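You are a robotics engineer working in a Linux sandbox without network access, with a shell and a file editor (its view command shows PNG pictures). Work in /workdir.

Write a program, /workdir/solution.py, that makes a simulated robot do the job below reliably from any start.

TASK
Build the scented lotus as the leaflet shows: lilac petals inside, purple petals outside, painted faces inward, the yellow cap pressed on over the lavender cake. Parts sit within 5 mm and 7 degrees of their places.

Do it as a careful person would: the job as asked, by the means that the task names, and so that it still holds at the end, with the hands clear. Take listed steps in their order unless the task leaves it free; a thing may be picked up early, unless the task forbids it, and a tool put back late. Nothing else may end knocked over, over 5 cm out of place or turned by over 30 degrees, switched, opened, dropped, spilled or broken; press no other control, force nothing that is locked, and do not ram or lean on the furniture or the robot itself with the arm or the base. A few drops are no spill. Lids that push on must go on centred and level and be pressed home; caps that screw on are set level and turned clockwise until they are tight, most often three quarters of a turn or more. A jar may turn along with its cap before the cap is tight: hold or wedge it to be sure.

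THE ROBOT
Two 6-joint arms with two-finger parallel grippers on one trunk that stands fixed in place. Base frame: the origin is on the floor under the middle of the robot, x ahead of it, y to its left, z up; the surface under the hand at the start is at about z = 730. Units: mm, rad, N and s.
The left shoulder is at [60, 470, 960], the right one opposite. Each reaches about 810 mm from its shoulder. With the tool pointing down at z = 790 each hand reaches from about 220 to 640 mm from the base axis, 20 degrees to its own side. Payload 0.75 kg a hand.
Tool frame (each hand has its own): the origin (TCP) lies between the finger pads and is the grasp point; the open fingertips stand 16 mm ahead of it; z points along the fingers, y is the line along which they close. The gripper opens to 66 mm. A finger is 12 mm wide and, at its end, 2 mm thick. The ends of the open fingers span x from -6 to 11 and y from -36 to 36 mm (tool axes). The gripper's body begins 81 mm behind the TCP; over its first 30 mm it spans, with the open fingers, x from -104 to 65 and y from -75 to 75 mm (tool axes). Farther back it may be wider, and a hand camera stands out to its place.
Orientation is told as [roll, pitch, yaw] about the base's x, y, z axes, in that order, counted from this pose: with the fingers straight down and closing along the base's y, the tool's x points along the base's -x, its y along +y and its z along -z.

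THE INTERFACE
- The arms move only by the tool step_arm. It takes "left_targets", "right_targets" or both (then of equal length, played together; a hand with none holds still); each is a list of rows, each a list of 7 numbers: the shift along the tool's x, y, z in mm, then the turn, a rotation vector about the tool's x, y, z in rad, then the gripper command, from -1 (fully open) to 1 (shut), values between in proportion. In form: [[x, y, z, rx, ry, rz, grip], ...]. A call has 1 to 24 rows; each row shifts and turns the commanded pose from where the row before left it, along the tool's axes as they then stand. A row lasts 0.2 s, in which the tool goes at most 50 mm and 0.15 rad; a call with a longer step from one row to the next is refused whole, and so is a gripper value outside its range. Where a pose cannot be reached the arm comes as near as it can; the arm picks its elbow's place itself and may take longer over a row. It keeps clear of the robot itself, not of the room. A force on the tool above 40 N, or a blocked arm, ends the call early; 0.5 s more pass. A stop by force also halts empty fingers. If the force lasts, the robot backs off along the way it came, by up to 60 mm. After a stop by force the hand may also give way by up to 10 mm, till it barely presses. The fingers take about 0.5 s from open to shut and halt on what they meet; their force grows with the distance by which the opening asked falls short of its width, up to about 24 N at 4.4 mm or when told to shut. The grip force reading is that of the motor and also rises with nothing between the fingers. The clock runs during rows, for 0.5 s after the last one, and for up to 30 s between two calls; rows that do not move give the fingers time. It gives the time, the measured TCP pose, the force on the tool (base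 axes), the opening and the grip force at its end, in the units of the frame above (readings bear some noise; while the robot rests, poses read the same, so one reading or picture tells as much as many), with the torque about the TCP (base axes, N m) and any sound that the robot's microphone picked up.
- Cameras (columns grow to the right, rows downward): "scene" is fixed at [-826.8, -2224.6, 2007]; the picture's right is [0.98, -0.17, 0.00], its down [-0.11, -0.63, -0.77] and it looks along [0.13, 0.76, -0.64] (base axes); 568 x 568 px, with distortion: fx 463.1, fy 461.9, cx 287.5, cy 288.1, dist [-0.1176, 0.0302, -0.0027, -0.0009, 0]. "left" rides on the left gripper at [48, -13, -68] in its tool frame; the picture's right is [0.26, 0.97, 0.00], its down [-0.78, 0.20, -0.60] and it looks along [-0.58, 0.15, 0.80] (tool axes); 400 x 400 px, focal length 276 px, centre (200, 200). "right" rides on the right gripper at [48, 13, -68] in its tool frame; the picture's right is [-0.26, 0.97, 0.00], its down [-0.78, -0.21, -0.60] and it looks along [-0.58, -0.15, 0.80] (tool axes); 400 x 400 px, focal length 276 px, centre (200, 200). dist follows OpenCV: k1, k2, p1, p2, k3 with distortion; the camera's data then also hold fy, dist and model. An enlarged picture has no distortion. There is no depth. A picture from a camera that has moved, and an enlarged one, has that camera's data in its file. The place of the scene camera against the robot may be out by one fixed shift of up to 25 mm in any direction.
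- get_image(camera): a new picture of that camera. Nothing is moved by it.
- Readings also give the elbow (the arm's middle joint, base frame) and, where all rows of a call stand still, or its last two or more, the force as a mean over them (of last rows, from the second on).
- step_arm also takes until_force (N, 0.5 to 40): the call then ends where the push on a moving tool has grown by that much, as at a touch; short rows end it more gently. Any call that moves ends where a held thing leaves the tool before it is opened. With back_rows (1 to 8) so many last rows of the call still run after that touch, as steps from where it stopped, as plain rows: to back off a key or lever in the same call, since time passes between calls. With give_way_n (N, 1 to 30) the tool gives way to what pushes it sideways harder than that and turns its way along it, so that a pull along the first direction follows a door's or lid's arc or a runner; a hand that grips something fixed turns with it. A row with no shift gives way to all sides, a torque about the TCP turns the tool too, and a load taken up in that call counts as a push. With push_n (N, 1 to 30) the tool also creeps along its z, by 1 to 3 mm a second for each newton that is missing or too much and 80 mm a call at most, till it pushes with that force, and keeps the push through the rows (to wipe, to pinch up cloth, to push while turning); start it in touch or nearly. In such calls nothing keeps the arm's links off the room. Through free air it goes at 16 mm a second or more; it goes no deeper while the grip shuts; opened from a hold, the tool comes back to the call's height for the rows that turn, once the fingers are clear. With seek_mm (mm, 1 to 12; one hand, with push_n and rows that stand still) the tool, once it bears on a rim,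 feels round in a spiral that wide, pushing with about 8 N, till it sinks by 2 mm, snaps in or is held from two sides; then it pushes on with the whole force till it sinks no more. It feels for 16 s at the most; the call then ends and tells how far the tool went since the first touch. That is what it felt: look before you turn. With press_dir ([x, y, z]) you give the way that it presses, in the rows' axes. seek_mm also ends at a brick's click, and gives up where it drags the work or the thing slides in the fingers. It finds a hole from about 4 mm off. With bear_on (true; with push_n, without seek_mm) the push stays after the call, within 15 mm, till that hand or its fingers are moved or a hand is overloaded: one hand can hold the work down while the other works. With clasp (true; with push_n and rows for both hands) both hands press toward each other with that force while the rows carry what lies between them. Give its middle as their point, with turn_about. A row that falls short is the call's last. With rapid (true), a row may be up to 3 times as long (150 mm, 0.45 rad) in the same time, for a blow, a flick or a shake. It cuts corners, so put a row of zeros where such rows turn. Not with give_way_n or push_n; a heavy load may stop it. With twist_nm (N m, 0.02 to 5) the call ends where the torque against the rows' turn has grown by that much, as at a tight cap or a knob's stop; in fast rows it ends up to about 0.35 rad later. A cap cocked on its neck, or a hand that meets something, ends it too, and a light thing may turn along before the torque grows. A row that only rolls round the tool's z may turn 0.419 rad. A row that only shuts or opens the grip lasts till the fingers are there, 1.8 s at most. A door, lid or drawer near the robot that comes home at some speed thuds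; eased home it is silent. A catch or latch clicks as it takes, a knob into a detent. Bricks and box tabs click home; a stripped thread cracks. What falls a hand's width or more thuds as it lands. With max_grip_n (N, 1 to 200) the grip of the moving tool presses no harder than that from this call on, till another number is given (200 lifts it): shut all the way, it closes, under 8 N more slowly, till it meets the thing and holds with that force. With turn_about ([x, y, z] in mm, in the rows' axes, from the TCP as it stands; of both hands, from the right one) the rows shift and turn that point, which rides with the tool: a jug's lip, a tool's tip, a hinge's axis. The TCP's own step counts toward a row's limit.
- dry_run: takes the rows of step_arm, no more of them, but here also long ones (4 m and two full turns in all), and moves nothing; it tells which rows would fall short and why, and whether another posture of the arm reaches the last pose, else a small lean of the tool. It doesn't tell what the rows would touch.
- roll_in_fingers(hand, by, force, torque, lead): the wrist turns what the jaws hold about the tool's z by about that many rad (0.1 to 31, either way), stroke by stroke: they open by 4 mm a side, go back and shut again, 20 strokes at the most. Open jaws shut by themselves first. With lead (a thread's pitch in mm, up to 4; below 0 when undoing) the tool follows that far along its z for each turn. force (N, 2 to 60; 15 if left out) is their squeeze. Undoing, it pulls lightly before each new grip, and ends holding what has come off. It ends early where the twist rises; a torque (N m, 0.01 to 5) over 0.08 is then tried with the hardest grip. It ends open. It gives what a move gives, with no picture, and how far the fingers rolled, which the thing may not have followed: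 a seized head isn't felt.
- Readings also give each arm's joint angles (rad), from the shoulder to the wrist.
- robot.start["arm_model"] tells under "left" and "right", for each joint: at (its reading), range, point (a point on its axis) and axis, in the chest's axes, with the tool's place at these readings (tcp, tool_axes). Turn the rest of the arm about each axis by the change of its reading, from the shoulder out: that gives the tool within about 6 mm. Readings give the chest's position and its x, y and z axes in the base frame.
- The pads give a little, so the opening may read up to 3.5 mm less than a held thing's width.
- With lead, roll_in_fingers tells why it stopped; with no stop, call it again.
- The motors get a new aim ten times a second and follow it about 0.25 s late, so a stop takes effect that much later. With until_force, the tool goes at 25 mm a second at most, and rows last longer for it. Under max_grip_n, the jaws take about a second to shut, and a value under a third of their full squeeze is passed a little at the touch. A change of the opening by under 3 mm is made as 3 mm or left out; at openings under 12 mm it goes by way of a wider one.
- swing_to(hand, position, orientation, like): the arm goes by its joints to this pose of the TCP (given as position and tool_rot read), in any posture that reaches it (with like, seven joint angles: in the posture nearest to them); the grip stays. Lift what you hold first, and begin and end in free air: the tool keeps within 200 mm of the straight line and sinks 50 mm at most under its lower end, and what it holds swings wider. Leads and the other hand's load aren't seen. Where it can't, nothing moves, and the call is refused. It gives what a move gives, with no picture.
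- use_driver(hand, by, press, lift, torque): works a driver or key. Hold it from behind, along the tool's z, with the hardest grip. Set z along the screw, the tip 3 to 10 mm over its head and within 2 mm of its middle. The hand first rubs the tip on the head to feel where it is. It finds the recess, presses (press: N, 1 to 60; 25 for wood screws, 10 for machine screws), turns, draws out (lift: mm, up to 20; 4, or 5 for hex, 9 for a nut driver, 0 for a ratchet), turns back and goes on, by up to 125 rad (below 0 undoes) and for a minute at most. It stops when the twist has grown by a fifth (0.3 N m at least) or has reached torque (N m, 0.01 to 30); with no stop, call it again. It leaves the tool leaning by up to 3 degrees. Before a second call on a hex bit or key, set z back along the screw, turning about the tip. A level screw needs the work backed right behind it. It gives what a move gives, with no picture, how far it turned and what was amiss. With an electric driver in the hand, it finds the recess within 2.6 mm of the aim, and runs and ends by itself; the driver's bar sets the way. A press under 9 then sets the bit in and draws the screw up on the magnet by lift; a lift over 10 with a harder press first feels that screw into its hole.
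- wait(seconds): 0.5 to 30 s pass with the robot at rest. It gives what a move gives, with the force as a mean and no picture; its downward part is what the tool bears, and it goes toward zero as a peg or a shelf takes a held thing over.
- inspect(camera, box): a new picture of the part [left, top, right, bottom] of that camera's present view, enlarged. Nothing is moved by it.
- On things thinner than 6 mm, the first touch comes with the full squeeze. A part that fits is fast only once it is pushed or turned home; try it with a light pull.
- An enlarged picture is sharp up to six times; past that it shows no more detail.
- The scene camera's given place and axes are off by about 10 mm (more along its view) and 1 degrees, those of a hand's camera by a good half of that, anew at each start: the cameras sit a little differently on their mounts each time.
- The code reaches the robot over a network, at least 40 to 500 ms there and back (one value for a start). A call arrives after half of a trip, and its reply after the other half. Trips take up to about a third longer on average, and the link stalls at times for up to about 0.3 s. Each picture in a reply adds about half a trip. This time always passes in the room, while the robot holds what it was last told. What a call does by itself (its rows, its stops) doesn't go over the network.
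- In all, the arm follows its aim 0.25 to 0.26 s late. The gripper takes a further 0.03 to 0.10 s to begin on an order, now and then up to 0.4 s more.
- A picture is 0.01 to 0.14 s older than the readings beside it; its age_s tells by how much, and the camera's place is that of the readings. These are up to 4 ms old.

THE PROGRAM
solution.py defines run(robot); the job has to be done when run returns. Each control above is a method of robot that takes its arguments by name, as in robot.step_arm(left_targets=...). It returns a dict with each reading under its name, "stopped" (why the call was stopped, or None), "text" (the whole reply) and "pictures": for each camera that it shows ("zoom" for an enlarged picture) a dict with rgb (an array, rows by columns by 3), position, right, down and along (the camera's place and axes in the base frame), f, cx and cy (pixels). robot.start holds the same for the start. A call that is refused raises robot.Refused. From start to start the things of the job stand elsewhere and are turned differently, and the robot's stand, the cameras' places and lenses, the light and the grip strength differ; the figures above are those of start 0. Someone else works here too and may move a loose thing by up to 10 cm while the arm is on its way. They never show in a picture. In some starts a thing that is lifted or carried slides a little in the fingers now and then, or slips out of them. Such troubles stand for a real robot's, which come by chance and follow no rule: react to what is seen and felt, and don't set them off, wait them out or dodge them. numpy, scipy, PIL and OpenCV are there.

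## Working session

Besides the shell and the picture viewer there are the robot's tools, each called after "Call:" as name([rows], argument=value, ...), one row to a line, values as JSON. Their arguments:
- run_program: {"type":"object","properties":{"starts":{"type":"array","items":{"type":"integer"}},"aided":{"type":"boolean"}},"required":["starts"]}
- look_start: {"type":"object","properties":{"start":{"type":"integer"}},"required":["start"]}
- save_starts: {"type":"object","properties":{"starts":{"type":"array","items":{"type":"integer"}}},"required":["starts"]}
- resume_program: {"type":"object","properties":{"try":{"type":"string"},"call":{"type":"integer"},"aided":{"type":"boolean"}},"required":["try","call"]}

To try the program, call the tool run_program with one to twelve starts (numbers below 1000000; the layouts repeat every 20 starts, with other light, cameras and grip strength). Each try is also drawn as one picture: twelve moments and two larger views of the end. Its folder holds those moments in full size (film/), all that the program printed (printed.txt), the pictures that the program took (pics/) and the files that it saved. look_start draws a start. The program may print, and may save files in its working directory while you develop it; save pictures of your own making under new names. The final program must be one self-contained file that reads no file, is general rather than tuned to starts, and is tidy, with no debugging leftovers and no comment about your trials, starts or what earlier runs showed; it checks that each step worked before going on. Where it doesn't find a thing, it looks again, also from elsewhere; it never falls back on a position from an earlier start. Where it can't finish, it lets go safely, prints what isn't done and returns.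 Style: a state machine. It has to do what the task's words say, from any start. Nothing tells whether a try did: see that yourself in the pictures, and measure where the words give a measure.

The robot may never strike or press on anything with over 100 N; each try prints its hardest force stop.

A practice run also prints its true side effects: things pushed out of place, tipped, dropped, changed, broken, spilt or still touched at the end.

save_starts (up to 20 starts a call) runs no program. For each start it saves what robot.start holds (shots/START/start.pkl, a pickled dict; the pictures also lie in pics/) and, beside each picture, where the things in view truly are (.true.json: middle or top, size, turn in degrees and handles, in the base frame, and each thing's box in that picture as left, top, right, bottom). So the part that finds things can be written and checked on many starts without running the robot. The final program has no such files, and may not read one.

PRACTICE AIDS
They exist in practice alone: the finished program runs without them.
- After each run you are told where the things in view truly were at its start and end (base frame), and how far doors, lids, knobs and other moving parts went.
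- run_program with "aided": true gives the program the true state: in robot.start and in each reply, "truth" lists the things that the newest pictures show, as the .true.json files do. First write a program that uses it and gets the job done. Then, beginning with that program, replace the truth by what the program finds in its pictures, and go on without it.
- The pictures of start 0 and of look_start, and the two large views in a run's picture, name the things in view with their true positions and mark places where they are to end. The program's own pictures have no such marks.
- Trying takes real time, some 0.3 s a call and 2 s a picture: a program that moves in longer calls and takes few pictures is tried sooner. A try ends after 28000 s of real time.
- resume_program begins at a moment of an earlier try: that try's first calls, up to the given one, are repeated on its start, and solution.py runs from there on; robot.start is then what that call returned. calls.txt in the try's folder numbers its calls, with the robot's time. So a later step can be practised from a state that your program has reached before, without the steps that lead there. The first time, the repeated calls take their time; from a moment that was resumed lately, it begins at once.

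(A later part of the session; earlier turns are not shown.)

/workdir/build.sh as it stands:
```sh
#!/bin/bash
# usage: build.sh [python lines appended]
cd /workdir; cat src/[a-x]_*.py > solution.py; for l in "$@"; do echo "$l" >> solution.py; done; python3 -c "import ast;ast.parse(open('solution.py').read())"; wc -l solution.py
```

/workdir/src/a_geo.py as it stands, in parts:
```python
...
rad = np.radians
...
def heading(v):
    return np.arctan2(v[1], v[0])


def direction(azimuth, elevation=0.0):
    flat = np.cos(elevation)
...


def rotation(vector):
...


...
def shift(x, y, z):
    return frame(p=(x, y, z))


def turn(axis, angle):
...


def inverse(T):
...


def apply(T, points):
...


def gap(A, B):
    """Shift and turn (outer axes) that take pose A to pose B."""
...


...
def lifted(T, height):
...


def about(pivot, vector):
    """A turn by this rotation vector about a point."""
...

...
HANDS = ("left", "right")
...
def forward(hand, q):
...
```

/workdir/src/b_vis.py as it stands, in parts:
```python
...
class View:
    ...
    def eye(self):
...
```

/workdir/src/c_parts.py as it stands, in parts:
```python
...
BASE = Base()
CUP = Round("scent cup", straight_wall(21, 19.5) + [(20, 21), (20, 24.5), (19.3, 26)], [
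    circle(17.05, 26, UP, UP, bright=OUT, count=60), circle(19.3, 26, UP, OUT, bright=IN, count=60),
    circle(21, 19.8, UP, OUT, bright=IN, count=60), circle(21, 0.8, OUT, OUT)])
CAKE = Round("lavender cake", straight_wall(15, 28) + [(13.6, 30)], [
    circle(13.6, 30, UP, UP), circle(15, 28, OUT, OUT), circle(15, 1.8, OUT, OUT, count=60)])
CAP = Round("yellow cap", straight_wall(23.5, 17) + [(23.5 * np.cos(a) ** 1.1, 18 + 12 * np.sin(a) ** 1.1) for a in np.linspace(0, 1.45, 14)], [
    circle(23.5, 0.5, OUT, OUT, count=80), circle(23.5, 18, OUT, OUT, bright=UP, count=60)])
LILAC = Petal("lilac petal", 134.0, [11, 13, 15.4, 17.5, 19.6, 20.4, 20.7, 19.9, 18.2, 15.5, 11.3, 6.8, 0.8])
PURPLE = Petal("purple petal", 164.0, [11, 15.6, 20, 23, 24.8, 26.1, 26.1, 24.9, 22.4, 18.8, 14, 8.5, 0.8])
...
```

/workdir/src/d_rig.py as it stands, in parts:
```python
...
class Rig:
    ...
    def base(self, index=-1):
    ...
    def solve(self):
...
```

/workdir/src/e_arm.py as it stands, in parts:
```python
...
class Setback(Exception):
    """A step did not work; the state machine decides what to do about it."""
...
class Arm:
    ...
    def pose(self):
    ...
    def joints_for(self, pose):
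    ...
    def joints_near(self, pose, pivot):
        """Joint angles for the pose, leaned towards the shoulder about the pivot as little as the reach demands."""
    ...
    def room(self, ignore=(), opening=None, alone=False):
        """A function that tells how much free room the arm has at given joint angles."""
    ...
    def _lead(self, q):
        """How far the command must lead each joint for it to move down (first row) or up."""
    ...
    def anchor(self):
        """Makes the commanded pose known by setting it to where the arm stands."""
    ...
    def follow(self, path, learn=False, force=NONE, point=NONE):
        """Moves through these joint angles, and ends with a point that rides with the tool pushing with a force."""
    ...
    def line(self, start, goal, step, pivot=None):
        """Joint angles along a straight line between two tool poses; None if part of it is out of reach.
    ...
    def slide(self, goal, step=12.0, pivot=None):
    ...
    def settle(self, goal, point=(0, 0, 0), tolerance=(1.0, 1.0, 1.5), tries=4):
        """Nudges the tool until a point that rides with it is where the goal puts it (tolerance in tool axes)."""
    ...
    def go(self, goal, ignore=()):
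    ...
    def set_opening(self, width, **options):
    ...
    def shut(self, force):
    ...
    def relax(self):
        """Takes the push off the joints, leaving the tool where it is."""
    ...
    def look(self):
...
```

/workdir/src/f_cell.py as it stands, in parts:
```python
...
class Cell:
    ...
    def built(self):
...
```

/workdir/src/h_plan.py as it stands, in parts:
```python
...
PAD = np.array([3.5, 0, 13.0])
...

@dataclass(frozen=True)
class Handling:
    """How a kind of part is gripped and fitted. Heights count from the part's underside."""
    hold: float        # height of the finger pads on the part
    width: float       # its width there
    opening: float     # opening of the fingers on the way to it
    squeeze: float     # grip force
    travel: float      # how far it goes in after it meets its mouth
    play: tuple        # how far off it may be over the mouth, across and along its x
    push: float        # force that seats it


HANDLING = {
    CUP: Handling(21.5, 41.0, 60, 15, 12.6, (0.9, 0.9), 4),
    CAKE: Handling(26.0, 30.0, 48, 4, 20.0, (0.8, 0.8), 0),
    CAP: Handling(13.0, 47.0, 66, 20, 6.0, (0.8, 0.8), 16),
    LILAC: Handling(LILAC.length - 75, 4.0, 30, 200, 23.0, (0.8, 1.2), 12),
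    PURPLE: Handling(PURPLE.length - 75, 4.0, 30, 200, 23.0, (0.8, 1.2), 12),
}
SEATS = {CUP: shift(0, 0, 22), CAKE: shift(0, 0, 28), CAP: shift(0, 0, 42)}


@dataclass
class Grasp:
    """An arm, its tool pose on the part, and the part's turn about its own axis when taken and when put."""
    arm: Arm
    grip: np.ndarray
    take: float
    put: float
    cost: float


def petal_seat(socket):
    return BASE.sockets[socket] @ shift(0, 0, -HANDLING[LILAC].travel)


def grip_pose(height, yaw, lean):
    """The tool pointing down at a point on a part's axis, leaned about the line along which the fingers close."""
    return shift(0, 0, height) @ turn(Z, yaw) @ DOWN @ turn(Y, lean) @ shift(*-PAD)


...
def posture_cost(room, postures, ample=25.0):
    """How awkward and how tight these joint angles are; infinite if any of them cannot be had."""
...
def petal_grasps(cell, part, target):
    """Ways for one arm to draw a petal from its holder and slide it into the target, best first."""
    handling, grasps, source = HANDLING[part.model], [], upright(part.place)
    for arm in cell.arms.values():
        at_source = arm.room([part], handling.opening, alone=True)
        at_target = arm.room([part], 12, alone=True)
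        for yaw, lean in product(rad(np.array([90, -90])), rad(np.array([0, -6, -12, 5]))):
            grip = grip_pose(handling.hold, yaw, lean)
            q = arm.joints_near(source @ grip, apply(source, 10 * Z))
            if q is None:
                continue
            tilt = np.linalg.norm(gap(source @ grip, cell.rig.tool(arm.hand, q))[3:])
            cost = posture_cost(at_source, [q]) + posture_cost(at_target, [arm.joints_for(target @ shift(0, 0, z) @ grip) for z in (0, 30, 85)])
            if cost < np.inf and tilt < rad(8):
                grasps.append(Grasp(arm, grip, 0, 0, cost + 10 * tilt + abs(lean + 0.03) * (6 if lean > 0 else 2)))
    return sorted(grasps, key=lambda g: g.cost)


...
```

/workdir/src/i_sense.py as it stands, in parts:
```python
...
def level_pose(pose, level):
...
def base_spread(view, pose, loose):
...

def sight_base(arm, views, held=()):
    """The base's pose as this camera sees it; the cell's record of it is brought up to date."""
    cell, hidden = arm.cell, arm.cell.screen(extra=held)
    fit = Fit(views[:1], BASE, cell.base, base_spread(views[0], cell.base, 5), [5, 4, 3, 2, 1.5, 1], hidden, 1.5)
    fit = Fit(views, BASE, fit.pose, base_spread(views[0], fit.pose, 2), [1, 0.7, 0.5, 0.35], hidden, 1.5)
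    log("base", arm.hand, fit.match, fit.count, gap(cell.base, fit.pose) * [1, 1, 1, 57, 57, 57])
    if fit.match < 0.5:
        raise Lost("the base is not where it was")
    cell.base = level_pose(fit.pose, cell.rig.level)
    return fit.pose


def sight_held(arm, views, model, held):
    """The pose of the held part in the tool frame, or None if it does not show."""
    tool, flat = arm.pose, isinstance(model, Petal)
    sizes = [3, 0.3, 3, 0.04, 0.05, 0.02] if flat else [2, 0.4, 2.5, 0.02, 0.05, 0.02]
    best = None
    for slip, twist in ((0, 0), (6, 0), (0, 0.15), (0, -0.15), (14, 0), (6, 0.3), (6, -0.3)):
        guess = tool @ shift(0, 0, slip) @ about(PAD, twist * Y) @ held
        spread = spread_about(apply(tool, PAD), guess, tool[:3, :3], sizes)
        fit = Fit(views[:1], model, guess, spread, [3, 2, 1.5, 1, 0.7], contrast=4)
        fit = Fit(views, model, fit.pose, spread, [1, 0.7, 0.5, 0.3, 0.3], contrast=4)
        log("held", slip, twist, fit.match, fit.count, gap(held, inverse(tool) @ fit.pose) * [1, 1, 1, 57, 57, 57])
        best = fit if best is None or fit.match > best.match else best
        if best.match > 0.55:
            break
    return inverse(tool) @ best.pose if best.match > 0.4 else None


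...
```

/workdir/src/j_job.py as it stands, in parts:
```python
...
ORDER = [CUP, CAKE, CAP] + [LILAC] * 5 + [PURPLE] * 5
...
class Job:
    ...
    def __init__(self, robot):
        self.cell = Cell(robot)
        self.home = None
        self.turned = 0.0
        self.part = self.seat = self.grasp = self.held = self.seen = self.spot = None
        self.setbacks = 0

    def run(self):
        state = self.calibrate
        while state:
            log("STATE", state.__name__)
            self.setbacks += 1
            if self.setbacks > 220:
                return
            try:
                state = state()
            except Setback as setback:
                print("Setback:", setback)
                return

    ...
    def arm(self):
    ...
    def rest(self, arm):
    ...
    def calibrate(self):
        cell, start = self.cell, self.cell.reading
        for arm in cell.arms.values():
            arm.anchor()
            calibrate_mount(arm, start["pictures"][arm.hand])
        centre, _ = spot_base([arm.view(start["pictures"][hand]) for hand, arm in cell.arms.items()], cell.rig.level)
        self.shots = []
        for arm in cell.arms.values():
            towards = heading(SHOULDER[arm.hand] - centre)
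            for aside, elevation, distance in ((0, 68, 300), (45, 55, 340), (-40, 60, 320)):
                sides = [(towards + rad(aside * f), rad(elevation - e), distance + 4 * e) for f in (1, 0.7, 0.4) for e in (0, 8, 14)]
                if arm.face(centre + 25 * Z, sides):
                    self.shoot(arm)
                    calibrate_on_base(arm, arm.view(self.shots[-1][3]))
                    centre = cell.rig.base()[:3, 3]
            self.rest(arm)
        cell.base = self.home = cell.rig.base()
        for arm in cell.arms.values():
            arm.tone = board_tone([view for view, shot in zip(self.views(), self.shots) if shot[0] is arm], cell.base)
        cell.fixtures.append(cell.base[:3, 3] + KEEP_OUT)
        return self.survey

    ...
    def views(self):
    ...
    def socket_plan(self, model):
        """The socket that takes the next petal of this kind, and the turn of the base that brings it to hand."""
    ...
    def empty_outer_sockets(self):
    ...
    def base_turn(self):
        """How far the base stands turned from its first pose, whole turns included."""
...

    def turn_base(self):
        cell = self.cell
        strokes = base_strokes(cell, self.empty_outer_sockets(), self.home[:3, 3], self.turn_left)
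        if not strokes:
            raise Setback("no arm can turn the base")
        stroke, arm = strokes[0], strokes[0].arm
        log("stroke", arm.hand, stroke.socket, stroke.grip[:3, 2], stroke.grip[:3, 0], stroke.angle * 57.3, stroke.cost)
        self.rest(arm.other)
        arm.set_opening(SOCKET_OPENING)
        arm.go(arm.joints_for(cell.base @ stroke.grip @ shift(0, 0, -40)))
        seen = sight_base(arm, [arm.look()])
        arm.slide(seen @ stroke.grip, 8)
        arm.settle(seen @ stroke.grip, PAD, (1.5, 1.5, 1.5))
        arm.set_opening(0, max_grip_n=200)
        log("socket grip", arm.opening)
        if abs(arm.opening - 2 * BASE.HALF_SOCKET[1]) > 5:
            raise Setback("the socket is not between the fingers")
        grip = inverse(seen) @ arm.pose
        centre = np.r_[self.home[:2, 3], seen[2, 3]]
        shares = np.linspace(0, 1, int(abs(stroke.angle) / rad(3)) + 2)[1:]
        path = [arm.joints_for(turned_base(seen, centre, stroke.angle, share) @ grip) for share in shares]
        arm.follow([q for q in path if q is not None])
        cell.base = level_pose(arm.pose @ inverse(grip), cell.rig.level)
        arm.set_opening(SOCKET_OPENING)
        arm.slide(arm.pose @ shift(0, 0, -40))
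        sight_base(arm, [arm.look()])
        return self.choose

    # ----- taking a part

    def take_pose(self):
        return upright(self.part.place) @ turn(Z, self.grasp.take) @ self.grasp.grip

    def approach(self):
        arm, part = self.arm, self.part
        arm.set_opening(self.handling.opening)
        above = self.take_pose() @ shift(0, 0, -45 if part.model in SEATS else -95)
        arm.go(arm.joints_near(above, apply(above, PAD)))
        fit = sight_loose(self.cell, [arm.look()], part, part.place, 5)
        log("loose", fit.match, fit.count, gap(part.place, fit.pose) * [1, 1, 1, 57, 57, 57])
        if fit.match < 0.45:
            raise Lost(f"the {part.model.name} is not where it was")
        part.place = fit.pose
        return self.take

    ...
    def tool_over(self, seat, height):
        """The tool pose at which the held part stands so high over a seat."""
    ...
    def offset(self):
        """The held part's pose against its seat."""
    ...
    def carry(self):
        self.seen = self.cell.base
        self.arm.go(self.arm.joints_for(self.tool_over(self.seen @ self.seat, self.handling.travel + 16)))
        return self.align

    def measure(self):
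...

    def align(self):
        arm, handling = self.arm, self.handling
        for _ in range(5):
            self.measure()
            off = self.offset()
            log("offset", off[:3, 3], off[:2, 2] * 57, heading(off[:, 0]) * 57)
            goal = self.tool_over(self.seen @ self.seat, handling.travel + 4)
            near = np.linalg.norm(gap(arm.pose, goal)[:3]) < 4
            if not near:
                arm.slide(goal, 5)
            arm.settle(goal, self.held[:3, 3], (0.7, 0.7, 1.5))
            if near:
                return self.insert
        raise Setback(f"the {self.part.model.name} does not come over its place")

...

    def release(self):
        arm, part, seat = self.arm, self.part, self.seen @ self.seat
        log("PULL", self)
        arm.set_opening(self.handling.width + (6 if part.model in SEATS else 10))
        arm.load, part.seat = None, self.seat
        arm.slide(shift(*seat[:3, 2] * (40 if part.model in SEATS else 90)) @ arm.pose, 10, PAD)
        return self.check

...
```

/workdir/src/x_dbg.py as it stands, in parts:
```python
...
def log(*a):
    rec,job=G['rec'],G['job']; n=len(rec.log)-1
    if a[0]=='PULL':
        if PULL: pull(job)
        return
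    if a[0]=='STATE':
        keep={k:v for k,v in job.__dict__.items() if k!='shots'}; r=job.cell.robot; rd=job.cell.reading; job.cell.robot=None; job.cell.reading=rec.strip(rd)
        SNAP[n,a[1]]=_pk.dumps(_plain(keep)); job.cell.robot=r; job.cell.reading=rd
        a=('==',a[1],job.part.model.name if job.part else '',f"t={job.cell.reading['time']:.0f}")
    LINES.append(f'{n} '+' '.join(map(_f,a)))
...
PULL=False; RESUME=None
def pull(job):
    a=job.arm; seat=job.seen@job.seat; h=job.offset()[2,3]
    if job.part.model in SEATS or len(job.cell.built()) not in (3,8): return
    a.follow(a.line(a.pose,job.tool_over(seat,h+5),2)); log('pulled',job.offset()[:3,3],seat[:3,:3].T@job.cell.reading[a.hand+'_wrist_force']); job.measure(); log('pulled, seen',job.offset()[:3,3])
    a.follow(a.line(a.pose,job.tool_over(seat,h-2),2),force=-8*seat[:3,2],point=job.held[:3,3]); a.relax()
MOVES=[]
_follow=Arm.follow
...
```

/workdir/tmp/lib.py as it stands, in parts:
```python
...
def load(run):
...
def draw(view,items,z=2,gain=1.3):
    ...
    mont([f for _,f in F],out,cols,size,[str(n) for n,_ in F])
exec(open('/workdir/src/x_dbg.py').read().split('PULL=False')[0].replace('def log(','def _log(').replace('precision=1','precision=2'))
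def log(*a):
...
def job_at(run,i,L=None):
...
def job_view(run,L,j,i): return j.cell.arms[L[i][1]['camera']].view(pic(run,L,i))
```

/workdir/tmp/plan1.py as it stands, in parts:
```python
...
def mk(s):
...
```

```bash
cd /workdir; ls runs/01[123]*/moves.pkl; cat > tmp/s4.py <<'E'
exec(open('/workdir/tmp/lib.py').read())
for f in sys.argv[1:]:
    M=pickle.load(open(f'runs/{f}/moves.pkl','rb')); print(f,len(M))
    for h in HANDS:
      R=[]
      for m in M:
        if m['state'] in ('insert','release','turn_base') or m['hand']!=h: continue
        a=object.__new__(Arm); a.hand=m['hand']; a.trim=np.zeros((2,6)); L=a._lead(m['path'][-1])
        R.append(np.r_[m['n'],(m['c1']-m['q1']-L.mean(0))*1000, gap(forward(h,m['q1']+L.mean(0)),forward(h,m['c1']))*[1,1,1,1000,1000,1000]])
      R=np.array(R); k=max(4,len(R)//14)
      for i in range(0,len(R)-k+1,k): print(h[0],R[i:i+k].mean(0).round().astype(int))
E
python3 tmp/s4.py 012_start6 013_start6 013_start0
```

```text
runs/012_start1/moves.pkl
runs/012_start6/moves.pkl
runs/013_start0/moves.pkl
runs/013_start1/moves.pkl
runs/013_start6/moves.pkl
012_start6 982
l [89  0  1 -5  1  1  2  0  0  0 -2  0  3]
l [209  -4   5  -2   4   2  -2   1   2  -2   0   5   4]
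l [324  -4   2  -3   2   4   3   1   2   0   0   4   7]
l [436  -1   0  -2  -3   5  11   0   1   0   3   3  10]
l [548   0   3  -2  -6   7  12  -1   2  -2   8   6   9]
l [662  -1   0  -7 -13  12  18   1   2   1  10   2  10]
l [770   1   2 -11 -18  18  23   0   2   0  15   2  11]
l [877   4   5 -16 -22  20  27   0   1   0  18   2  10]
l [982   4  14 -28 -23  32  28   0   1  -2  24   8   9]
l [1086    3   19  -37  -22   38   27    1    0   -2   24    9    9]
l [1194    6   15  -30  -27   33   30    0    1   -2   27    5    8]
l [1303    8   17  -30  -28   32   29   -1    0   -3   28    3    5]
l [1411   10   18  -33  -34   31   36   -1   -1   -3   29    2    5]
l [1517    9   17  -34  -32   35   33   -1    0   -2   30    3    4]
r [24 -3  0  4  2  0 -2  0 -2 -3 -2  3 -1]
r [40 -1  0  4  0  0 -2 -1  0 -2 -4  1  1]
013_start6 97
l [10 -1 10 -3  5  3  0 -1  0 -6  6 10  2]
l [33 -2  0  1  1 -1 -3  0  0 -1  1 -1 -1]
l [48  0 -3  5 -1 -1  0  0  0  0  3 -2  0]
l [ 56   3 -15   5   1  -9   2   0  -3   9 -12 -13   1]
l [ 61  -1  24 -11   4   6  -5  -1   1 -12   9  16  -4]
l [ 75   1 -16   8   2  -4  -1   0  -1   8  -7 -10   0]
l [84  4 -3  6 -2 -8  5 -1 -2  0  0 -6  1]
l [93  3 -1  1  0 -3  2 -1 -1  0 -2 -2  0]
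l [109   4  12 -10   2  -2   7   0  -3  -4  -2   2   4]
l [114   4  12  -8  -2  -1   7  -1  -2  -5   2   4   2]
l [120   3  23 -11  -4   8   6  -3   0 -12  14  16   0]
l [137   0   0   9  -1  -8   1  -1   1  -3   2   0   0]
l [144   3 -15  12  -1  -9   2  -1  -2   6  -8 -10  -2]
l [150   3 -16  14  -3  -9   5  -1  -1   5  -6  -9   0]
r [24 -3  0  8  3 -3 -1  0 -1 -4 -2  4 -3]
r [40 -1 -2  8  2 -2  0 -1  0 -3 -1  3  0]
013_start0 92
l [ 8  0  3 -1  0  1  2  0  0 -2  3  1  1]
l [28 -1 -2  4  2 -2 -3 -1  0 -2  0  0 -2]
l [42  0 11  0  1 -2 -1 -1  1 -5  5  8 -1]
l [50  2 10  5 -1 -3  4 -2  1 -8 10  9  2]
l [ 58  -2 -10   5   0  -3   0   1   1   4  -4  -6   3]
l [ 72  -2 -13  14   4  -8   1  -1   1   3  -7  -5   5]
l [ 78   2   5  13  -1 -10   2  -2   1  -7   8   4   1]
l [ 84   2 -14  14   2 -11   4  -1  -1   4 -10  -5   2]
l [122  -1   9  12  -2  -6   1  -3   4  -6  12  11   2]
l [137   0  12   2  -1  -2   2  -1   1  -8  10   7   1]
r [20 -1 -8  3  0  0 -1 -1 -1  3  5 -4 -1]
r [35 -1 -2  3  1  0 -2 -1  0 -2 -1  0  1]
r [103  -1  12  15   7  -3  -2  -7  -2  -6  -4  23  -5]
r [109  -1  10   5   1   0  -1  -3  -2  -7  -8  12   0]
```

```bash
cd /workdir; cat > tmp/s6.py <<'E'
exec(open('/workdir/tmp/lib.py').read())
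VERB=True
ims=[]
for run,ns in (('013_start6',(141,142)),('013_start0',None)):
    L=load(run)
    if ns is None:
        S=pickle.load(open(f'runs/{run}/snap.pkl','rb')); n=[k[0] for k in S if k[1]=='align'][-1]; ns=(n+1,n+2)
    j=job_at(run,ns[0],L); V=[job_view(run,L,j,i) for i in ns]
    h=sight_held(j.arm,V,LILAC,j.held)
    for v in V: ims.append(draw(v,[(LILAC,j.arm.pose@h),(LILAC,j.arm.pose@j.held)],z=800/v.rgb.shape[0]))
cv2.imwrite('tmp/m.png',np.vstack([np.hstack(ims[:2]),np.hstack(ims[2:])])[...,::-1])
E
python3 tmp/s6.py
```

```text
held 0 0 0.70 216 [ 0.57  0.4   6.15  0.1  -0.01 -0.04]
held 0 0 0.76 218 [ 1.31  0.36  0.58 -0.26 -0.29  0.  ]
```

View /workdir/tmp/m.png

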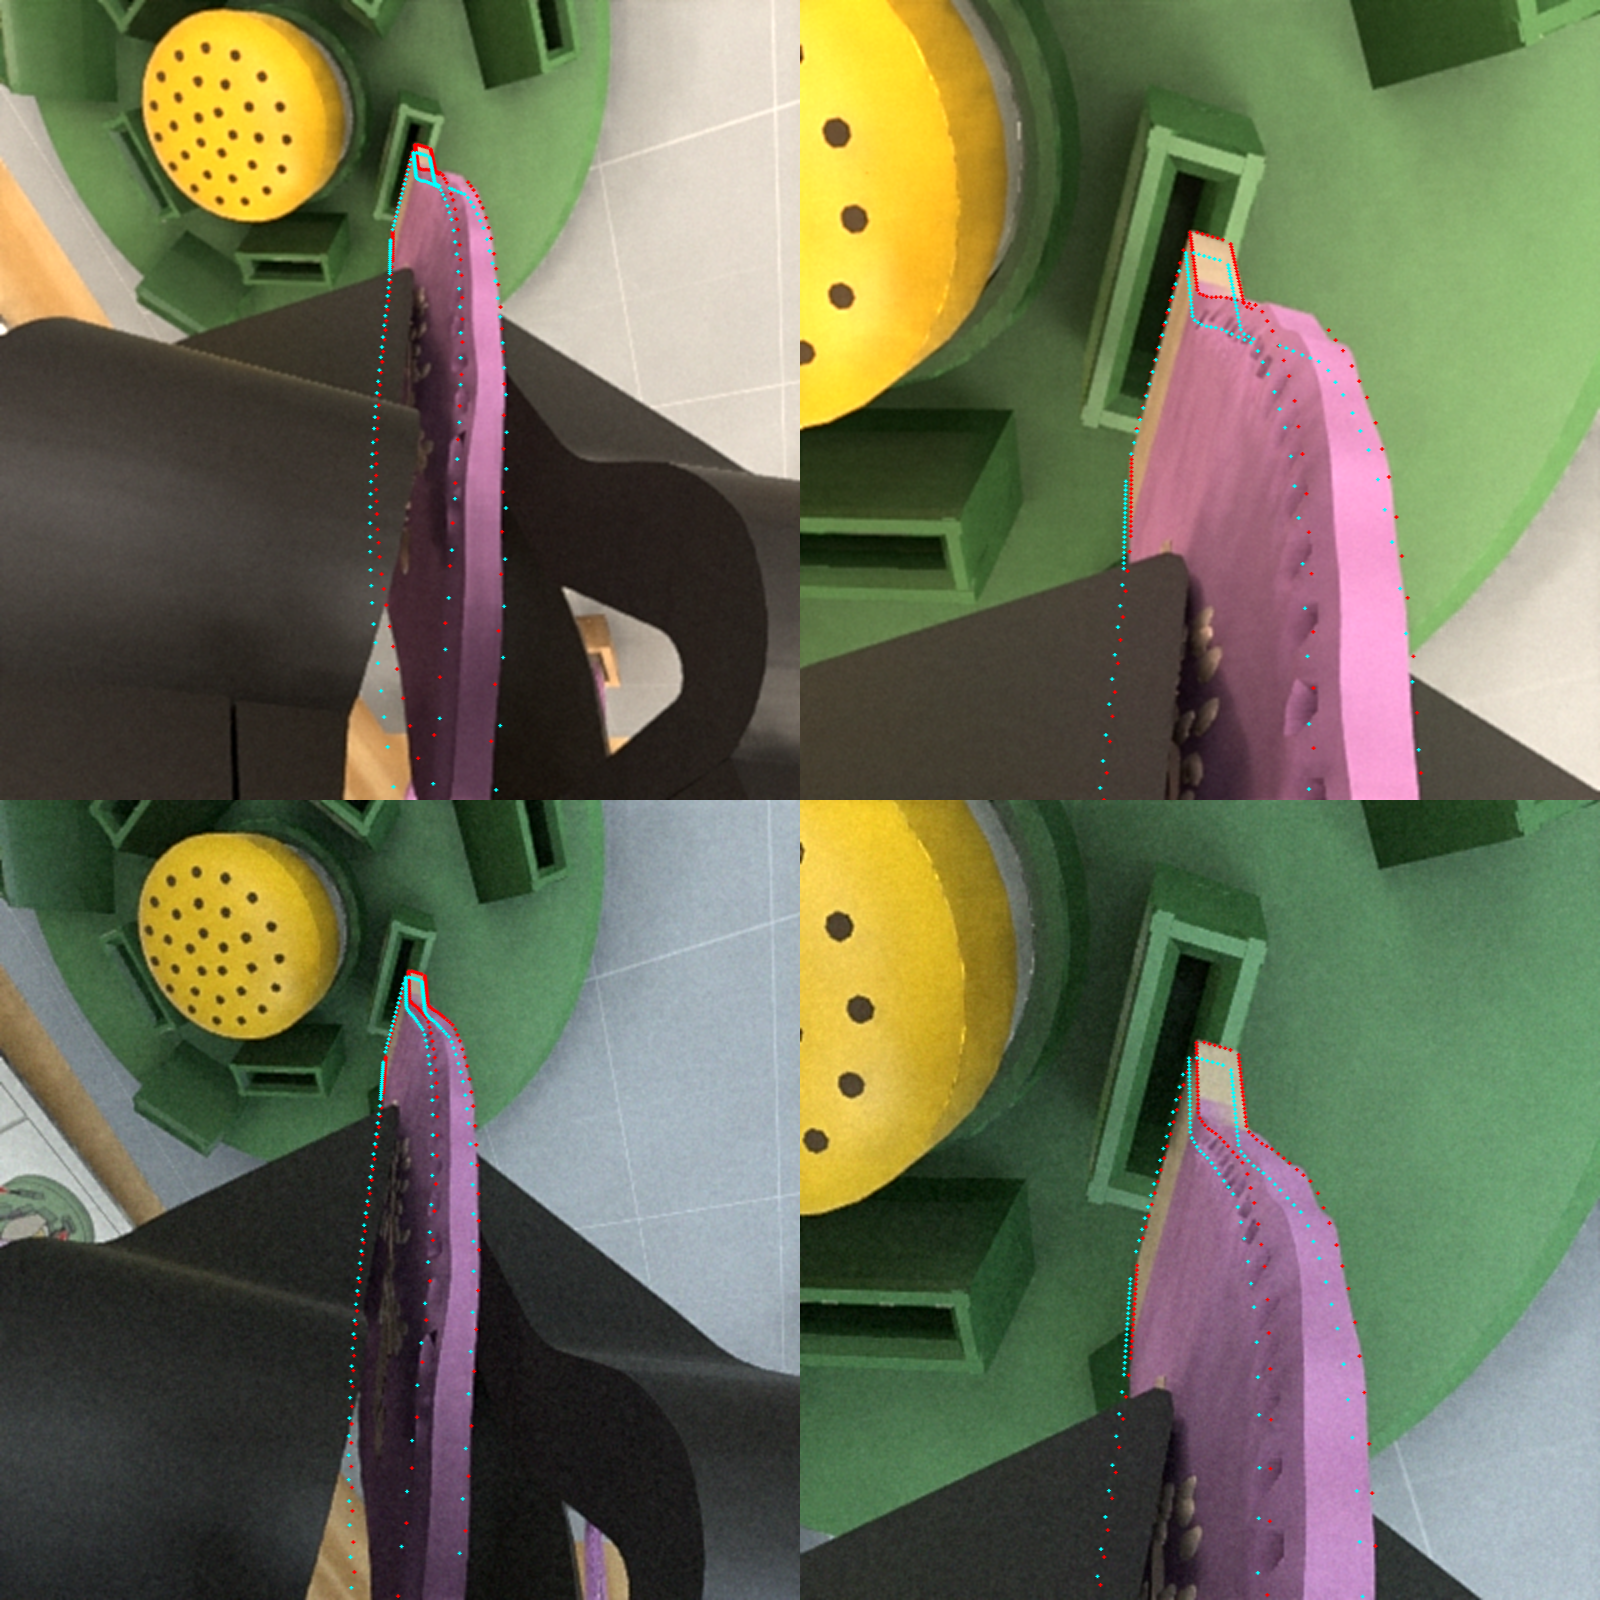

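```bash
cd /workdir; cat tmp/pet.py | head -50; ls pics dev; for r in runs/00[2-8]*; do echo $r $(ls $r/pics | grep -c zoom); done
```

```text
exec(open('/workdir/tmp/lib.py').read())
run='008_start0'; L=load(run); N,rig=pickle.load(open(f'runs/{run}/notes.pkl','rb'))
L5=pickle.load(open('runs/005_start0/log.pkl','rb'))
Z5=[r['pictures']['zoom'] for t,r in L5 if t=='zoom']
def camp(P): return frame(nearest_rotation([P['right'],P['down'],P['along']]),P['position'])
D={'l':[],'p':[]}
for n in N:
    if n[1]=='show': D['l' if n[0]<100 else 'p'].append([View(pic(run,L,n[0]),n[3]),n[4],'hand'])
for k,i,p,px in(('l',4,(308,255,743),(203,68)),('p',5,(301,-195,743),(258,125))):
    v=View(Z5[i],camp(Z5[i])); top=np.array(p)+[0,0,16]; d=np.linalg.norm(top-v.eye); r=v.rays(np.array(px,float))
    D[k].append([v,shift(*(v.eye+r*d-[0,0,16])),'holder'])
ims=[]
for k,M in(('l',LILAC),('p',PURPLE)):
    hw=M.widths[2:].copy()
    for it in range(6):
        M=Petal('',M.length,hw); A=[];b=[];w=[]
        for d in D[k]:
            v,T,kind=d
            def hid(P,eye):
                l=apply(inverse(T),P); return (l[:,2]>M.length*.72) if kind=='hand' else (l[:,2]<18)
            f=Fit([v],M,T,[8,8,8,.05,.05,.05],[5,4,3,2,1.5,1,.7] if it==0 else [1,.7,.5],hid,4); d[1]=T=f.pose
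            e=M.edges(apply(inverse(T),v.eye)); e=e[(e[:,2]>24)]; E=moved(T,e); ok=v.shows(E[:,:3])&~hid(E[:,:3],0)
            s=unit(v.eye-E[:,:3]); ok&=((E[:,9:12]*s).sum(1)*(E[:,12:15]*s).sum(1))<0; e,E=e[ok],E[ok]
            sc=v.f/np.linalg.norm(T[:3,3]-v.eye); sg=sc*(1.2 if it<3 else .6)
            nr,off,st=search_edges(v,E,int(3*sg)); vo=st**2/(st**2+25)*np.exp(-.5*(off/sg)**2); y=(vo*off).sum(1)/(vo.sum(1)+1e-9)
            g=((v.project(E[:,:3]+np.sign(e[:,1:2])*T[:3,1])-v.project(E[:,:3]))*nr).sum(1)
            B=np.array([np.interp(e[:,2],M.heights[2:],np.eye(len(hw))[j]) for j in range(len(hw))]).T
            W=np.sqrt(np.minimum(vo.sum(1),1))/sc; A.append(B*(g*W)[:,None]); b.append(y*W)
            if it==5: print(k,kind,round(f.match,2),np.std(y/sc).round(2)); ims.append(draw(v,[(M,T)]))
        A=np.vstack(A+[np.diag([30]+[.3]*(len(hw)-1))]); b=np.concatenate(b+[np.zeros(len(hw))]); hw=hw+np.linalg.lstsq(A,b,rcond=None)[0]
    print(k,hw.round(1).tolist())
mont([ims[i] for i in(0,1,2,8,9,10,11,13)],'tmp/m.png',4,450)
dev:
arm0.py
common.py
e2.py
e3.py
e4.py
e5.py
e6.py
e7.py
h1.py
id1.py
id2.py
id3.py
kin.py
vis0.py

pics:
runs/002_start1 0
runs/003_start0 8
runs/004_start0 88
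runs/005_start0 22
runs/006_start0 0
runs/006_start1 0
runs/006_start26 0
runs/007_start0 24
runs/008_start0 68
```

```bash
cd /workdir; python3 - <<'E'
import re
def sub(f,a,b,cnt=1):
    s=open(f).read(); assert a in s,(f,a); open(f,'w').write(s.replace(a,b,cnt))
def cut(f,a,b,new):
    s=open(f).read(); i=s.index(a); j=s.index(b,i) if b else len(s); open(f,'w').write(s[:i]+new+s[j:])
P='src/h_plan.py'
cut(P,"    play: tuple","    push: float","")
cut(P,"HANDLING = {","@dataclass\nclass Grasp",'''HANDLING = {
    CUP: Handling(21.5, 41.0, 60, 15, 10.6, 4),
    CAKE: Handling(26.0, 30.0, 48, 4, 20.0, 0),
    CAP: Handling(13.0, 47.0, 66, 20, 6.0, 20),
    LILAC: Handling(LILAC.length - 75, 4.0, 30, 200, 20.0, 8),
    PURPLE: Handling(PURPLE.length - 75, 4.0, 30, 200, 20.0, 8),
}
SEATS = {CUP: shift(0, 0, 24), CAKE: shift(0, 0, 30), CAP: shift(0, 0, 44)}


''')
cut(P,"@dataclass\nclass Stroke",None,'''@dataclass
class Stroke:
    """A move of the base by an arm that holds one of the empty outer sockets: its legs are lists of base poses."""
    arm: Arm
    grip: np.ndarray
    legs: list
    cost: float


SOCKET_OPENING = 46.0


def base_legs(start, socket, centre, angle, axle):
    """Turns the base like a trailer, which asks little twist of the fingers: pull, swing about the axle, push back."""
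    first = direction(heading(start[:, 0]) + rad(36) * socket)
    last = rotation(Z * angle) @ first
    ways = np.array([first, last])
    wanted = centre - axle * last - (start[:3, 3] - axle * first)
    pull, push = np.clip(np.linalg.solve(ways @ ways.T + 0.01 * np.eye(2), ways @ wanted), -75, 75)
    pulled = shift(*pull * first) @ start
    swung = [about(pulled[:3, 3] - axle * first, Z * a) @ pulled for a in np.linspace(0, angle, 17)[1:]]

    def straight(pose, way):
        return [shift(*share * way) @ pose for share in np.linspace(0, 1, 7)[1:]]
    return [straight(start, pull * first), swung[:8], swung[8:], straight(swung[-1], push * last)]


def base_strokes(cell, sockets, centre, angle, axle):
    """Ways to turn the base by the angle, or by a part of it, and leave its middle at the centre; best first."""
    strokes = []
    for share in (1, 0.6, 0.35):
        for arm, socket in product(cell.arms.values(), sockets):
            sweeping = arm.room([*cell.built(), "disc", *range(10)], SOCKET_OPENING, alone=True)
            gripping = arm.room([socket], SOCKET_OPENING, alone=True)
            legs = base_legs(cell.base, socket, centre, np.clip(angle, -rad(85), rad(85)) * share, axle)
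            miss = np.linalg.norm(legs[-1][-1][:3, 3] - centre)
            for yaw, lean in product((0, np.pi), rad(np.array([-30, -20, -10, 0, 10, 20]))):
                grip = BASE.sockets[socket] @ shift(0, 0, -11) @ turn(Y, lean) @ grip_pose(0, yaw, 0)
                cost = posture_cost(gripping, [arm.joints_for(cell.base @ grip @ shift(0, 0, -z)) for z in (0, 25, 50)])
                if cost < np.inf:
                    tools = [pose @ grip for leg in legs for pose in leg[1::2]]
                    cost += posture_cost(sweeping, [arm.joints_for(tool) for tool in [*tools, tools[-1] @ shift(0, 0, -45)]])
                if cost < np.inf:
                    strokes.append(Stroke(arm, grip, legs, cost + abs(lean) + miss / 10))
        if strokes:
            break
    return sorted(strokes, key=lambda s: s.cost)
''')
sub(P,"rad(np.array([0, -6, -12, 5]))","rad(np.array([0, -6, -12, 5]))")
sub(P,"abs(lean + 0.03) * (6 if lean > 0 else 2)","3 * abs(lean + 0.1)")
S='src/i_sense.py'
sub(S,"[3, 0.3, 3, 0.04, 0.05, 0.02] if flat","[3, 0.6, 0.5, 0.04, 0.05, 0.02] if flat")
J='src/j_job.py'
cut(J,"    def turn_base(self):","    # ----- taking a part",'''    def turn_base(self):
        cell = self.cell
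        strokes = base_strokes(cell, self.empty_outer_sockets(), self.home[:3, 3], self.turn_left, self.axle)
        if not strokes:
            raise Setback("no arm can turn the base")
        stroke, arm = strokes[0], strokes[0].arm
        log("stroke", arm.hand, stroke.grip[:3, 2], stroke.grip[:3, 0], stroke.cost)
        self.rest(arm.other)
        arm.anchor()
        arm.set_opening(SOCKET_OPENING)
        arm.go(arm.joints_for(cell.base @ stroke.grip @ shift(0, 0, -40)))
        planned = cell.base
        seen = sight_base(arm, [arm.look()])
        arm.slide(seen @ stroke.grip, 8)
        arm.settle(seen @ stroke.grip, PAD, (1.5, 2.5, 2.5))
        arm.shut(200)
        width = arm.opening
        if abs(width - 2 * BASE.HALF_SOCKET[1]) > 3:
            raise Setback("the socket is not between the fingers")
        grip, correction = inverse(seen) @ arm.pose, seen @ inverse(planned)
        for leg in stroke.legs:
            arm.follow([arm.joints_near(correction @ pose @ grip, apply(pose @ grip, PAD)) for pose in leg])
            cell.base = level_pose(arm.pose @ inverse(grip), cell.rig.level)
            log("leg", arm.opening, gap(correction @ leg[-1] @ grip, arm.pose) * [1, 1, 1, 57, 57, 57], cell.reading[arm.hand + "_wrist_force"], cell.reading[arm.hand + "_torque"])
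            if abs(arm.opening - width) > 1.8:
                self.axle = min(self.axle + 10, 75)
                break
        arm.set_opening(SOCKET_OPENING)
        arm.slide(arm.pose @ shift(0, 0, -40))
        sight_base(arm, [arm.look()], loose=10)
        log("base now", gap(self.home, cell.base) * [1, 1, 1, 57.3, 57.3, 57.3])
        return self.choose

''')
sub(J,"        self.turned = 0.0\n","        self.turned, self.axle = 0.0, 55.0\n")
sub(J,"        arm.set_opening(self.handling.opening)\n        above","        arm.anchor()\n        arm.set_opening(self.handling.opening)\n        above")
cut(J,"    def align(self):","    def release(self):",'''    def hover(self):
        return self.tool_over(self.seen @ self.seat, self.handling.travel + 16)

    def align(self):
        self.measure()
        move = gap(self.arm.pose @ self.held, self.hover() @ self.held)
        log("offset", self.offset()[:3, 3], move[3:] * 57)
        if np.linalg.norm(move[:3]) > 8 or np.linalg.norm(move[3:]) > rad(4):
            self.arm.slide(self.hover(), 5)
            return self.align
        return self.enter

    def lower(self, *heights, force=0.0):
        """Takes the held part through these heights over its seat; tells the height that it has reached."""
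        arm, seat = self.arm, self.seen @ self.seat
        stops = [arm.pose, *(self.tool_over(seat, height) for height in heights)]
        lines = [arm.line(a, b, 5.5) for a, b in zip(stops, stops[1:])]
        if None in lines:
            raise Setback(f"the {arm.hand} arm cannot reach the place of the {self.part.model.name}")
        arm.follow(sum(lines, []), force=-force * seat[:3, 2], point=self.held[:3, 3])
        log("lower", heights[-1], force, self.offset()[:3, 3], seat[:3, :3].T @ self.cell.reading[arm.hand + "_wrist_force"], arm.opening, self.cell.reading.get("heard"))
        return self.offset()[2, 3]

    def enter(self):
        travel = self.handling.travel
        if self.lower(travel + 8, max(travel - 7, 0)) > travel - 2.5:
            return self.back_off
        return self.press

    def back_off(self):
        self.arm.slide(lifted(self.arm.pose, 6), 6)
        self.arm.slide(self.hover(), 6)
        return self.align

    def press(self):
        handling, cap = self.handling, self.part.model is CAP
        for force in range(0, handling.push + 1, 4):
            height = self.lower(-2 if handling.push else -0.5, force=force)
            if cap and "snap" in self.cell.reading.get("heard", ""):
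                break
            if height > handling.travel * 0.6 and force:
                return self.back_off
        self.arm.relax()
        return self.release

''')
sub(J,"self.arm.go(self.arm.joints_for(self.tool_over(self.seen @ self.seat, self.handling.travel + 16)))","self.arm.go(self.arm.joints_for(self.hover()))")
sub(J,'        log("PULL", self)\n','')
sub(J,"self.setbacks > 220","self.setbacks > 300")
sub(S,"def sight_base(arm, views, held=()):","def sight_base(arm, views, held=(), loose=5):")
sub(S,"base_spread(views[0], cell.base, 5), [5, 4, 3, 2, 1.5, 1]","base_spread(views[0], cell.base, loose), [loose, 0.7 * loose, 4, 3, 2, 1.5, 1]")
E
cat > tmp/plan3.py <<'E'
exec(open('/workdir/tmp/plan1.py').read().split("if __name__")[0])
for s in (0,2,5,6,9,17):
    c=mk(s); c.base=c.base@turn(Z,rad(18)); t0=time.time()
    j=object.__new__(Job); j.cell=c; j.home=c.base; j.turned=0
    for p in c.parts[:3]: p.seat=SEATS[p.model]
    for k,model in enumerate(ORDER[3:]):
        p=min([p for p in c.parts if p.model is model and p.seat is None],key=lambda p:np.linalg.norm(p.place[:2,3]))
        sock,tw=j.socket_plan(model); out=''
        for _ in range(4):
            left=tw-j.base_turn()
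            if abs(left)<rad(12): break
            S=base_strokes(c,j.empty_outer_sockets(),j.home[:3,3],left,55)
            if not S: out+=' NO STROKE'; c.base=j.home@turn(Z,tw); j.turned=tw; break
            S=S[0]; T=c.base@S.grip; az=np.degrees(heading((T-c.base)[:,3])); c.base=S.legs[-1][-1]
            out+=f' [{S.arm.hand[0]} az {az:.0f} tilt {np.degrees(np.arccos(-T[2,2])):.0f} camz {T[2,0]:.1f} cost {S.cost:.1f}]'
        G=petal_grasps(c,p,c.base@petal_seat(sock))
        print(s,k,out,'turn',round(np.degrees(j.base_turn())),'sock az',round(np.degrees(heading((c.base@petal_seat(sock)-c.base)[:,3]))),(f'{G[0].arm.hand} {G[0].cost:.1f} lean {np.degrees(np.arcsin(G[0].grip[1,2])):.0f}' if G else 'NO GRASP'))
        p.seat=petal_seat(sock)
    print(round(time.time()-t0,1))
E
python3 tmp/plan3.py
```

```text
0 0  turn 0 sock az 162 left 0.9 lean 6
0 1  [r az -90 tilt 12 camz -0.2 cost 2.4] turn -72 sock az 162 left 1.0 lean 6
0 2  [r az -90 tilt 12 camz -0.2 cost 2.4] turn -144 sock az 162 left 1.0 lean 6
0 3  [r az -90 tilt 12 camz -0.2 cost 2.4] turn -216 sock az 162 left 1.0 lean 6
0 4  [r az -90 tilt 22 camz -0.4 cost 2.8] turn -288 sock az 162 left 0.4 lean 6
0 5  turn -288 sock az -162 right 1.1 lean -6
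0 6  [l az 126 tilt 22 camz -0.4 cost 3.4] turn -216 sock az -162 right 1.1 lean -6
0 7  [l az 126 tilt 22 camz -0.4 cost 3.4] turn -144 sock az -162 right 1.1 lean -6
0 8  [l az 126 tilt 22 camz -0.4 cost 3.4] turn -72 sock az -162 right 1.1 lean -6
0 9  [l az 126 tilt 22 camz -0.4 cost 3.4] turn 0 sock az -162 right 0.4 lean 6
3.1
2 0  turn 0 sock az 162 left 0.9 lean 6
2 1  [l az -162 tilt 22 camz -0.4 cost 3.1] turn -72 sock az 162 left 1.0 lean 6
2 2  [l az -162 tilt 22 camz -0.4 cost 3.1] turn -144 sock az 162 left 1.0 lean 6
2 3  [l az -162 tilt 22 camz -0.4 cost 3.1] turn -216 sock az 162 left 1.0 lean 6
2 4  [l az -162 tilt 22 camz -0.4 cost 3.1] turn -288 sock az 162 left 0.4 lean 6
2 5  turn -288 sock az -162 right 0.9 lean -6
2 6  [l az 126 tilt 22 camz -0.4 cost 3.4] turn -216 sock az -162 right 0.9 lean -6
2 7  [l az 126 tilt 22 camz -0.4 cost 3.4] turn -144 sock az -162 right 0.9 lean -6
2 8  [l az 126 tilt 22 camz -0.4 cost 3.4] turn -72 sock az -162 right 0.9 lean -6
2 9  [l az 126 tilt 22 camz -0.4 cost 3.3] turn 0 sock az -162 right 0.2 lean -6
2.2
5 0  turn 0 sock az 162 left 0.9 lean 6
5 1  [r az -90 tilt 22 camz -0.4 cost 2.6] turn -72 sock az 162 left 1.0 lean 6
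5 2  [r az -90 tilt 22 camz -0.4 cost 2.6] turn -144 sock az 162 left 1.0 lean 6
5 3  [r az -90 tilt 22 camz -0.4 cost 2.6] turn -216 sock az 162 left 1.0 lean 6
5 4  [r az -90 tilt 22 camz -0.4 cost 2.6] turn -288 sock az 162 left 0.4 lean 6
5 5  turn -288 sock az -162 right 0.9 lean -6
5 6  [l az 54 tilt 22 camz -0.4 cost 3.4] turn -216 sock az -162 right 0.9 lean -6
5 7  [l az 54 tilt 22 camz -0.4 cost 3.4] turn -144 sock az -162 right 0.9 lean -6
5 8  [l az 54 tilt 22 camz -0.4 cost 3.4] turn -72 sock az -162 right 0.9 lean -6
5 9  [l az 126 tilt 22 camz -0.4 cost 3.9] turn 0 sock az -162 right 0.3 lean -6
3.3
6 0  turn 0 sock az 162 left 0.9 lean 6
6 1  [l az 126 tilt 32 camz -0.5 cost 3.9] [r az -133 tilt 22 camz -0.4 cost 2.7] turn -72 sock az 162 left 1.1 lean 6
6 2  [l az 126 tilt 32 camz -0.5 cost 3.9] [r az -133 tilt 22 camz -0.4 cost 2.7] turn -144 sock az 162 left 1.1 lean 6
6 3  [l az 126 tilt 32 camz -0.5 cost 3.9] [r az -133 tilt 22 camz -0.4 cost 2.7] turn -216 sock az 162 left 1.0 lean 6
6 4  [l az 126 tilt 32 camz -0.5 cost 3.9] [r az -133 tilt 22 camz -0.4 cost 2.7] turn -288 sock az 162 left 1.1 lean 6
6 5  turn -288 sock az -162 right 1.0 lean -6
6 6  [l az 126 tilt 22 camz -0.4 cost 2.7] [l az 97 tilt 22 camz -0.4 cost 2.8] turn -216 sock az -162 right 1.0 lean -6
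6 7  [l az 126 tilt 22 camz -0.4 cost 2.7] [l az 97 tilt 22 camz -0.4 cost 2.8] turn -144 sock az -162 right 1.0 lean -6
6 8  [l az 126 tilt 22 camz -0.4 cost 2.7] [l az 97 tilt 22 camz -0.4 cost 2.8] turn -72 sock az -162 right 1.0 lean -6
6 9  [l az 126 tilt 22 camz -0.4 cost 2.7] [l az 169 tilt 22 camz -0.4 cost 2.9] turn -12 sock az -174 right 1.5 lean 6
4.9
9 0  turn 0 sock az 162 left 0.9 lean 6
9 1  [r az -90 tilt 22 camz -0.4 cost 2.7] turn -72 sock az 162 left 1.0 lean 6
9 2  [r az -90 tilt 22 camz -0.4 cost 2.7] turn -144 sock az 162 left 1.0 lean 6
9 3  [r az -90 tilt 22 camz -0.4 cost 2.7] turn -216 sock az 162 left 1.0 lean 6
9 4  [r az -90 tilt 22 camz -0.4 cost 2.7] turn -288 sock az 162 left 0.4 lean 6
9 5  turn -288 sock az -162 right 1.1 lean -6
9 6  [l az 126 tilt 22 camz -0.4 cost 3.0] turn -216 sock az -162 right 1.1 lean -6
9 7  [l az 126 tilt 22 camz -0.4 cost 3.0] turn -144 sock az -162 right 1.1 lean -6
9 8  [l az 126 tilt 22 camz -0.4 cost 3.0] turn -72 sock az -162 right 1.1 lean -6
9 9  [l az 126 tilt 22 camz -0.4 cost 3.0] turn 0 sock az -162 right 0.4 lean 6
2.2
17 0  turn 0 sock az 162 left 0.9 lean 6
17 1  [l az -162 tilt 22 camz -0.4 cost 3.4] turn -72 sock az 162 left 1.0 lean 6
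17 2  [l az -162 tilt 22 camz -0.4 cost 3.4] turn -144 sock az 162 left 1.0 lean 6
17 3  [l az -162 tilt 22 camz -0.4 cost 3.4] turn -216 sock az 162 left 1.0 lean 6
17 4  [l az -162 tilt 22 camz -0.4 cost 3.4] turn -288 sock az 162 left 0.4 lean 6
17 5  turn -288 sock az -162 right 0.9 lean -6
17 6  [l az 126 tilt 22 camz -0.4 cost 3.8] turn -216 sock az -162 right 0.9 lean -6
17 7  [l az 126 tilt 22 camz -0.4 cost 3.8] turn -144 sock az -162 right 0.9 lean -6
17 8  [l az 126 tilt 22 camz -0.4 cost 3.8] turn -72 sock az -162 right 0.9 lean -6
17 9  [l az 126 tilt 22 camz -0.4 cost 3.8] turn 0 sock az -162 right 0.8 lean -6
2.0
```

```bash
cd /workdir; python3 - <<'E'
s=open('src/x_dbg.py').read()
i=s.index('def pull(job)'); j=s.index('MOVES=[]'); s=s[:i]+s[j:]
s=s.replace("""    if a[0]=='PULL':
        if PULL: pull(job)
        return
""","")
open('src/x_dbg.py','w').write(s)
E
./build.sh
```

```text
1760 solution.py
```

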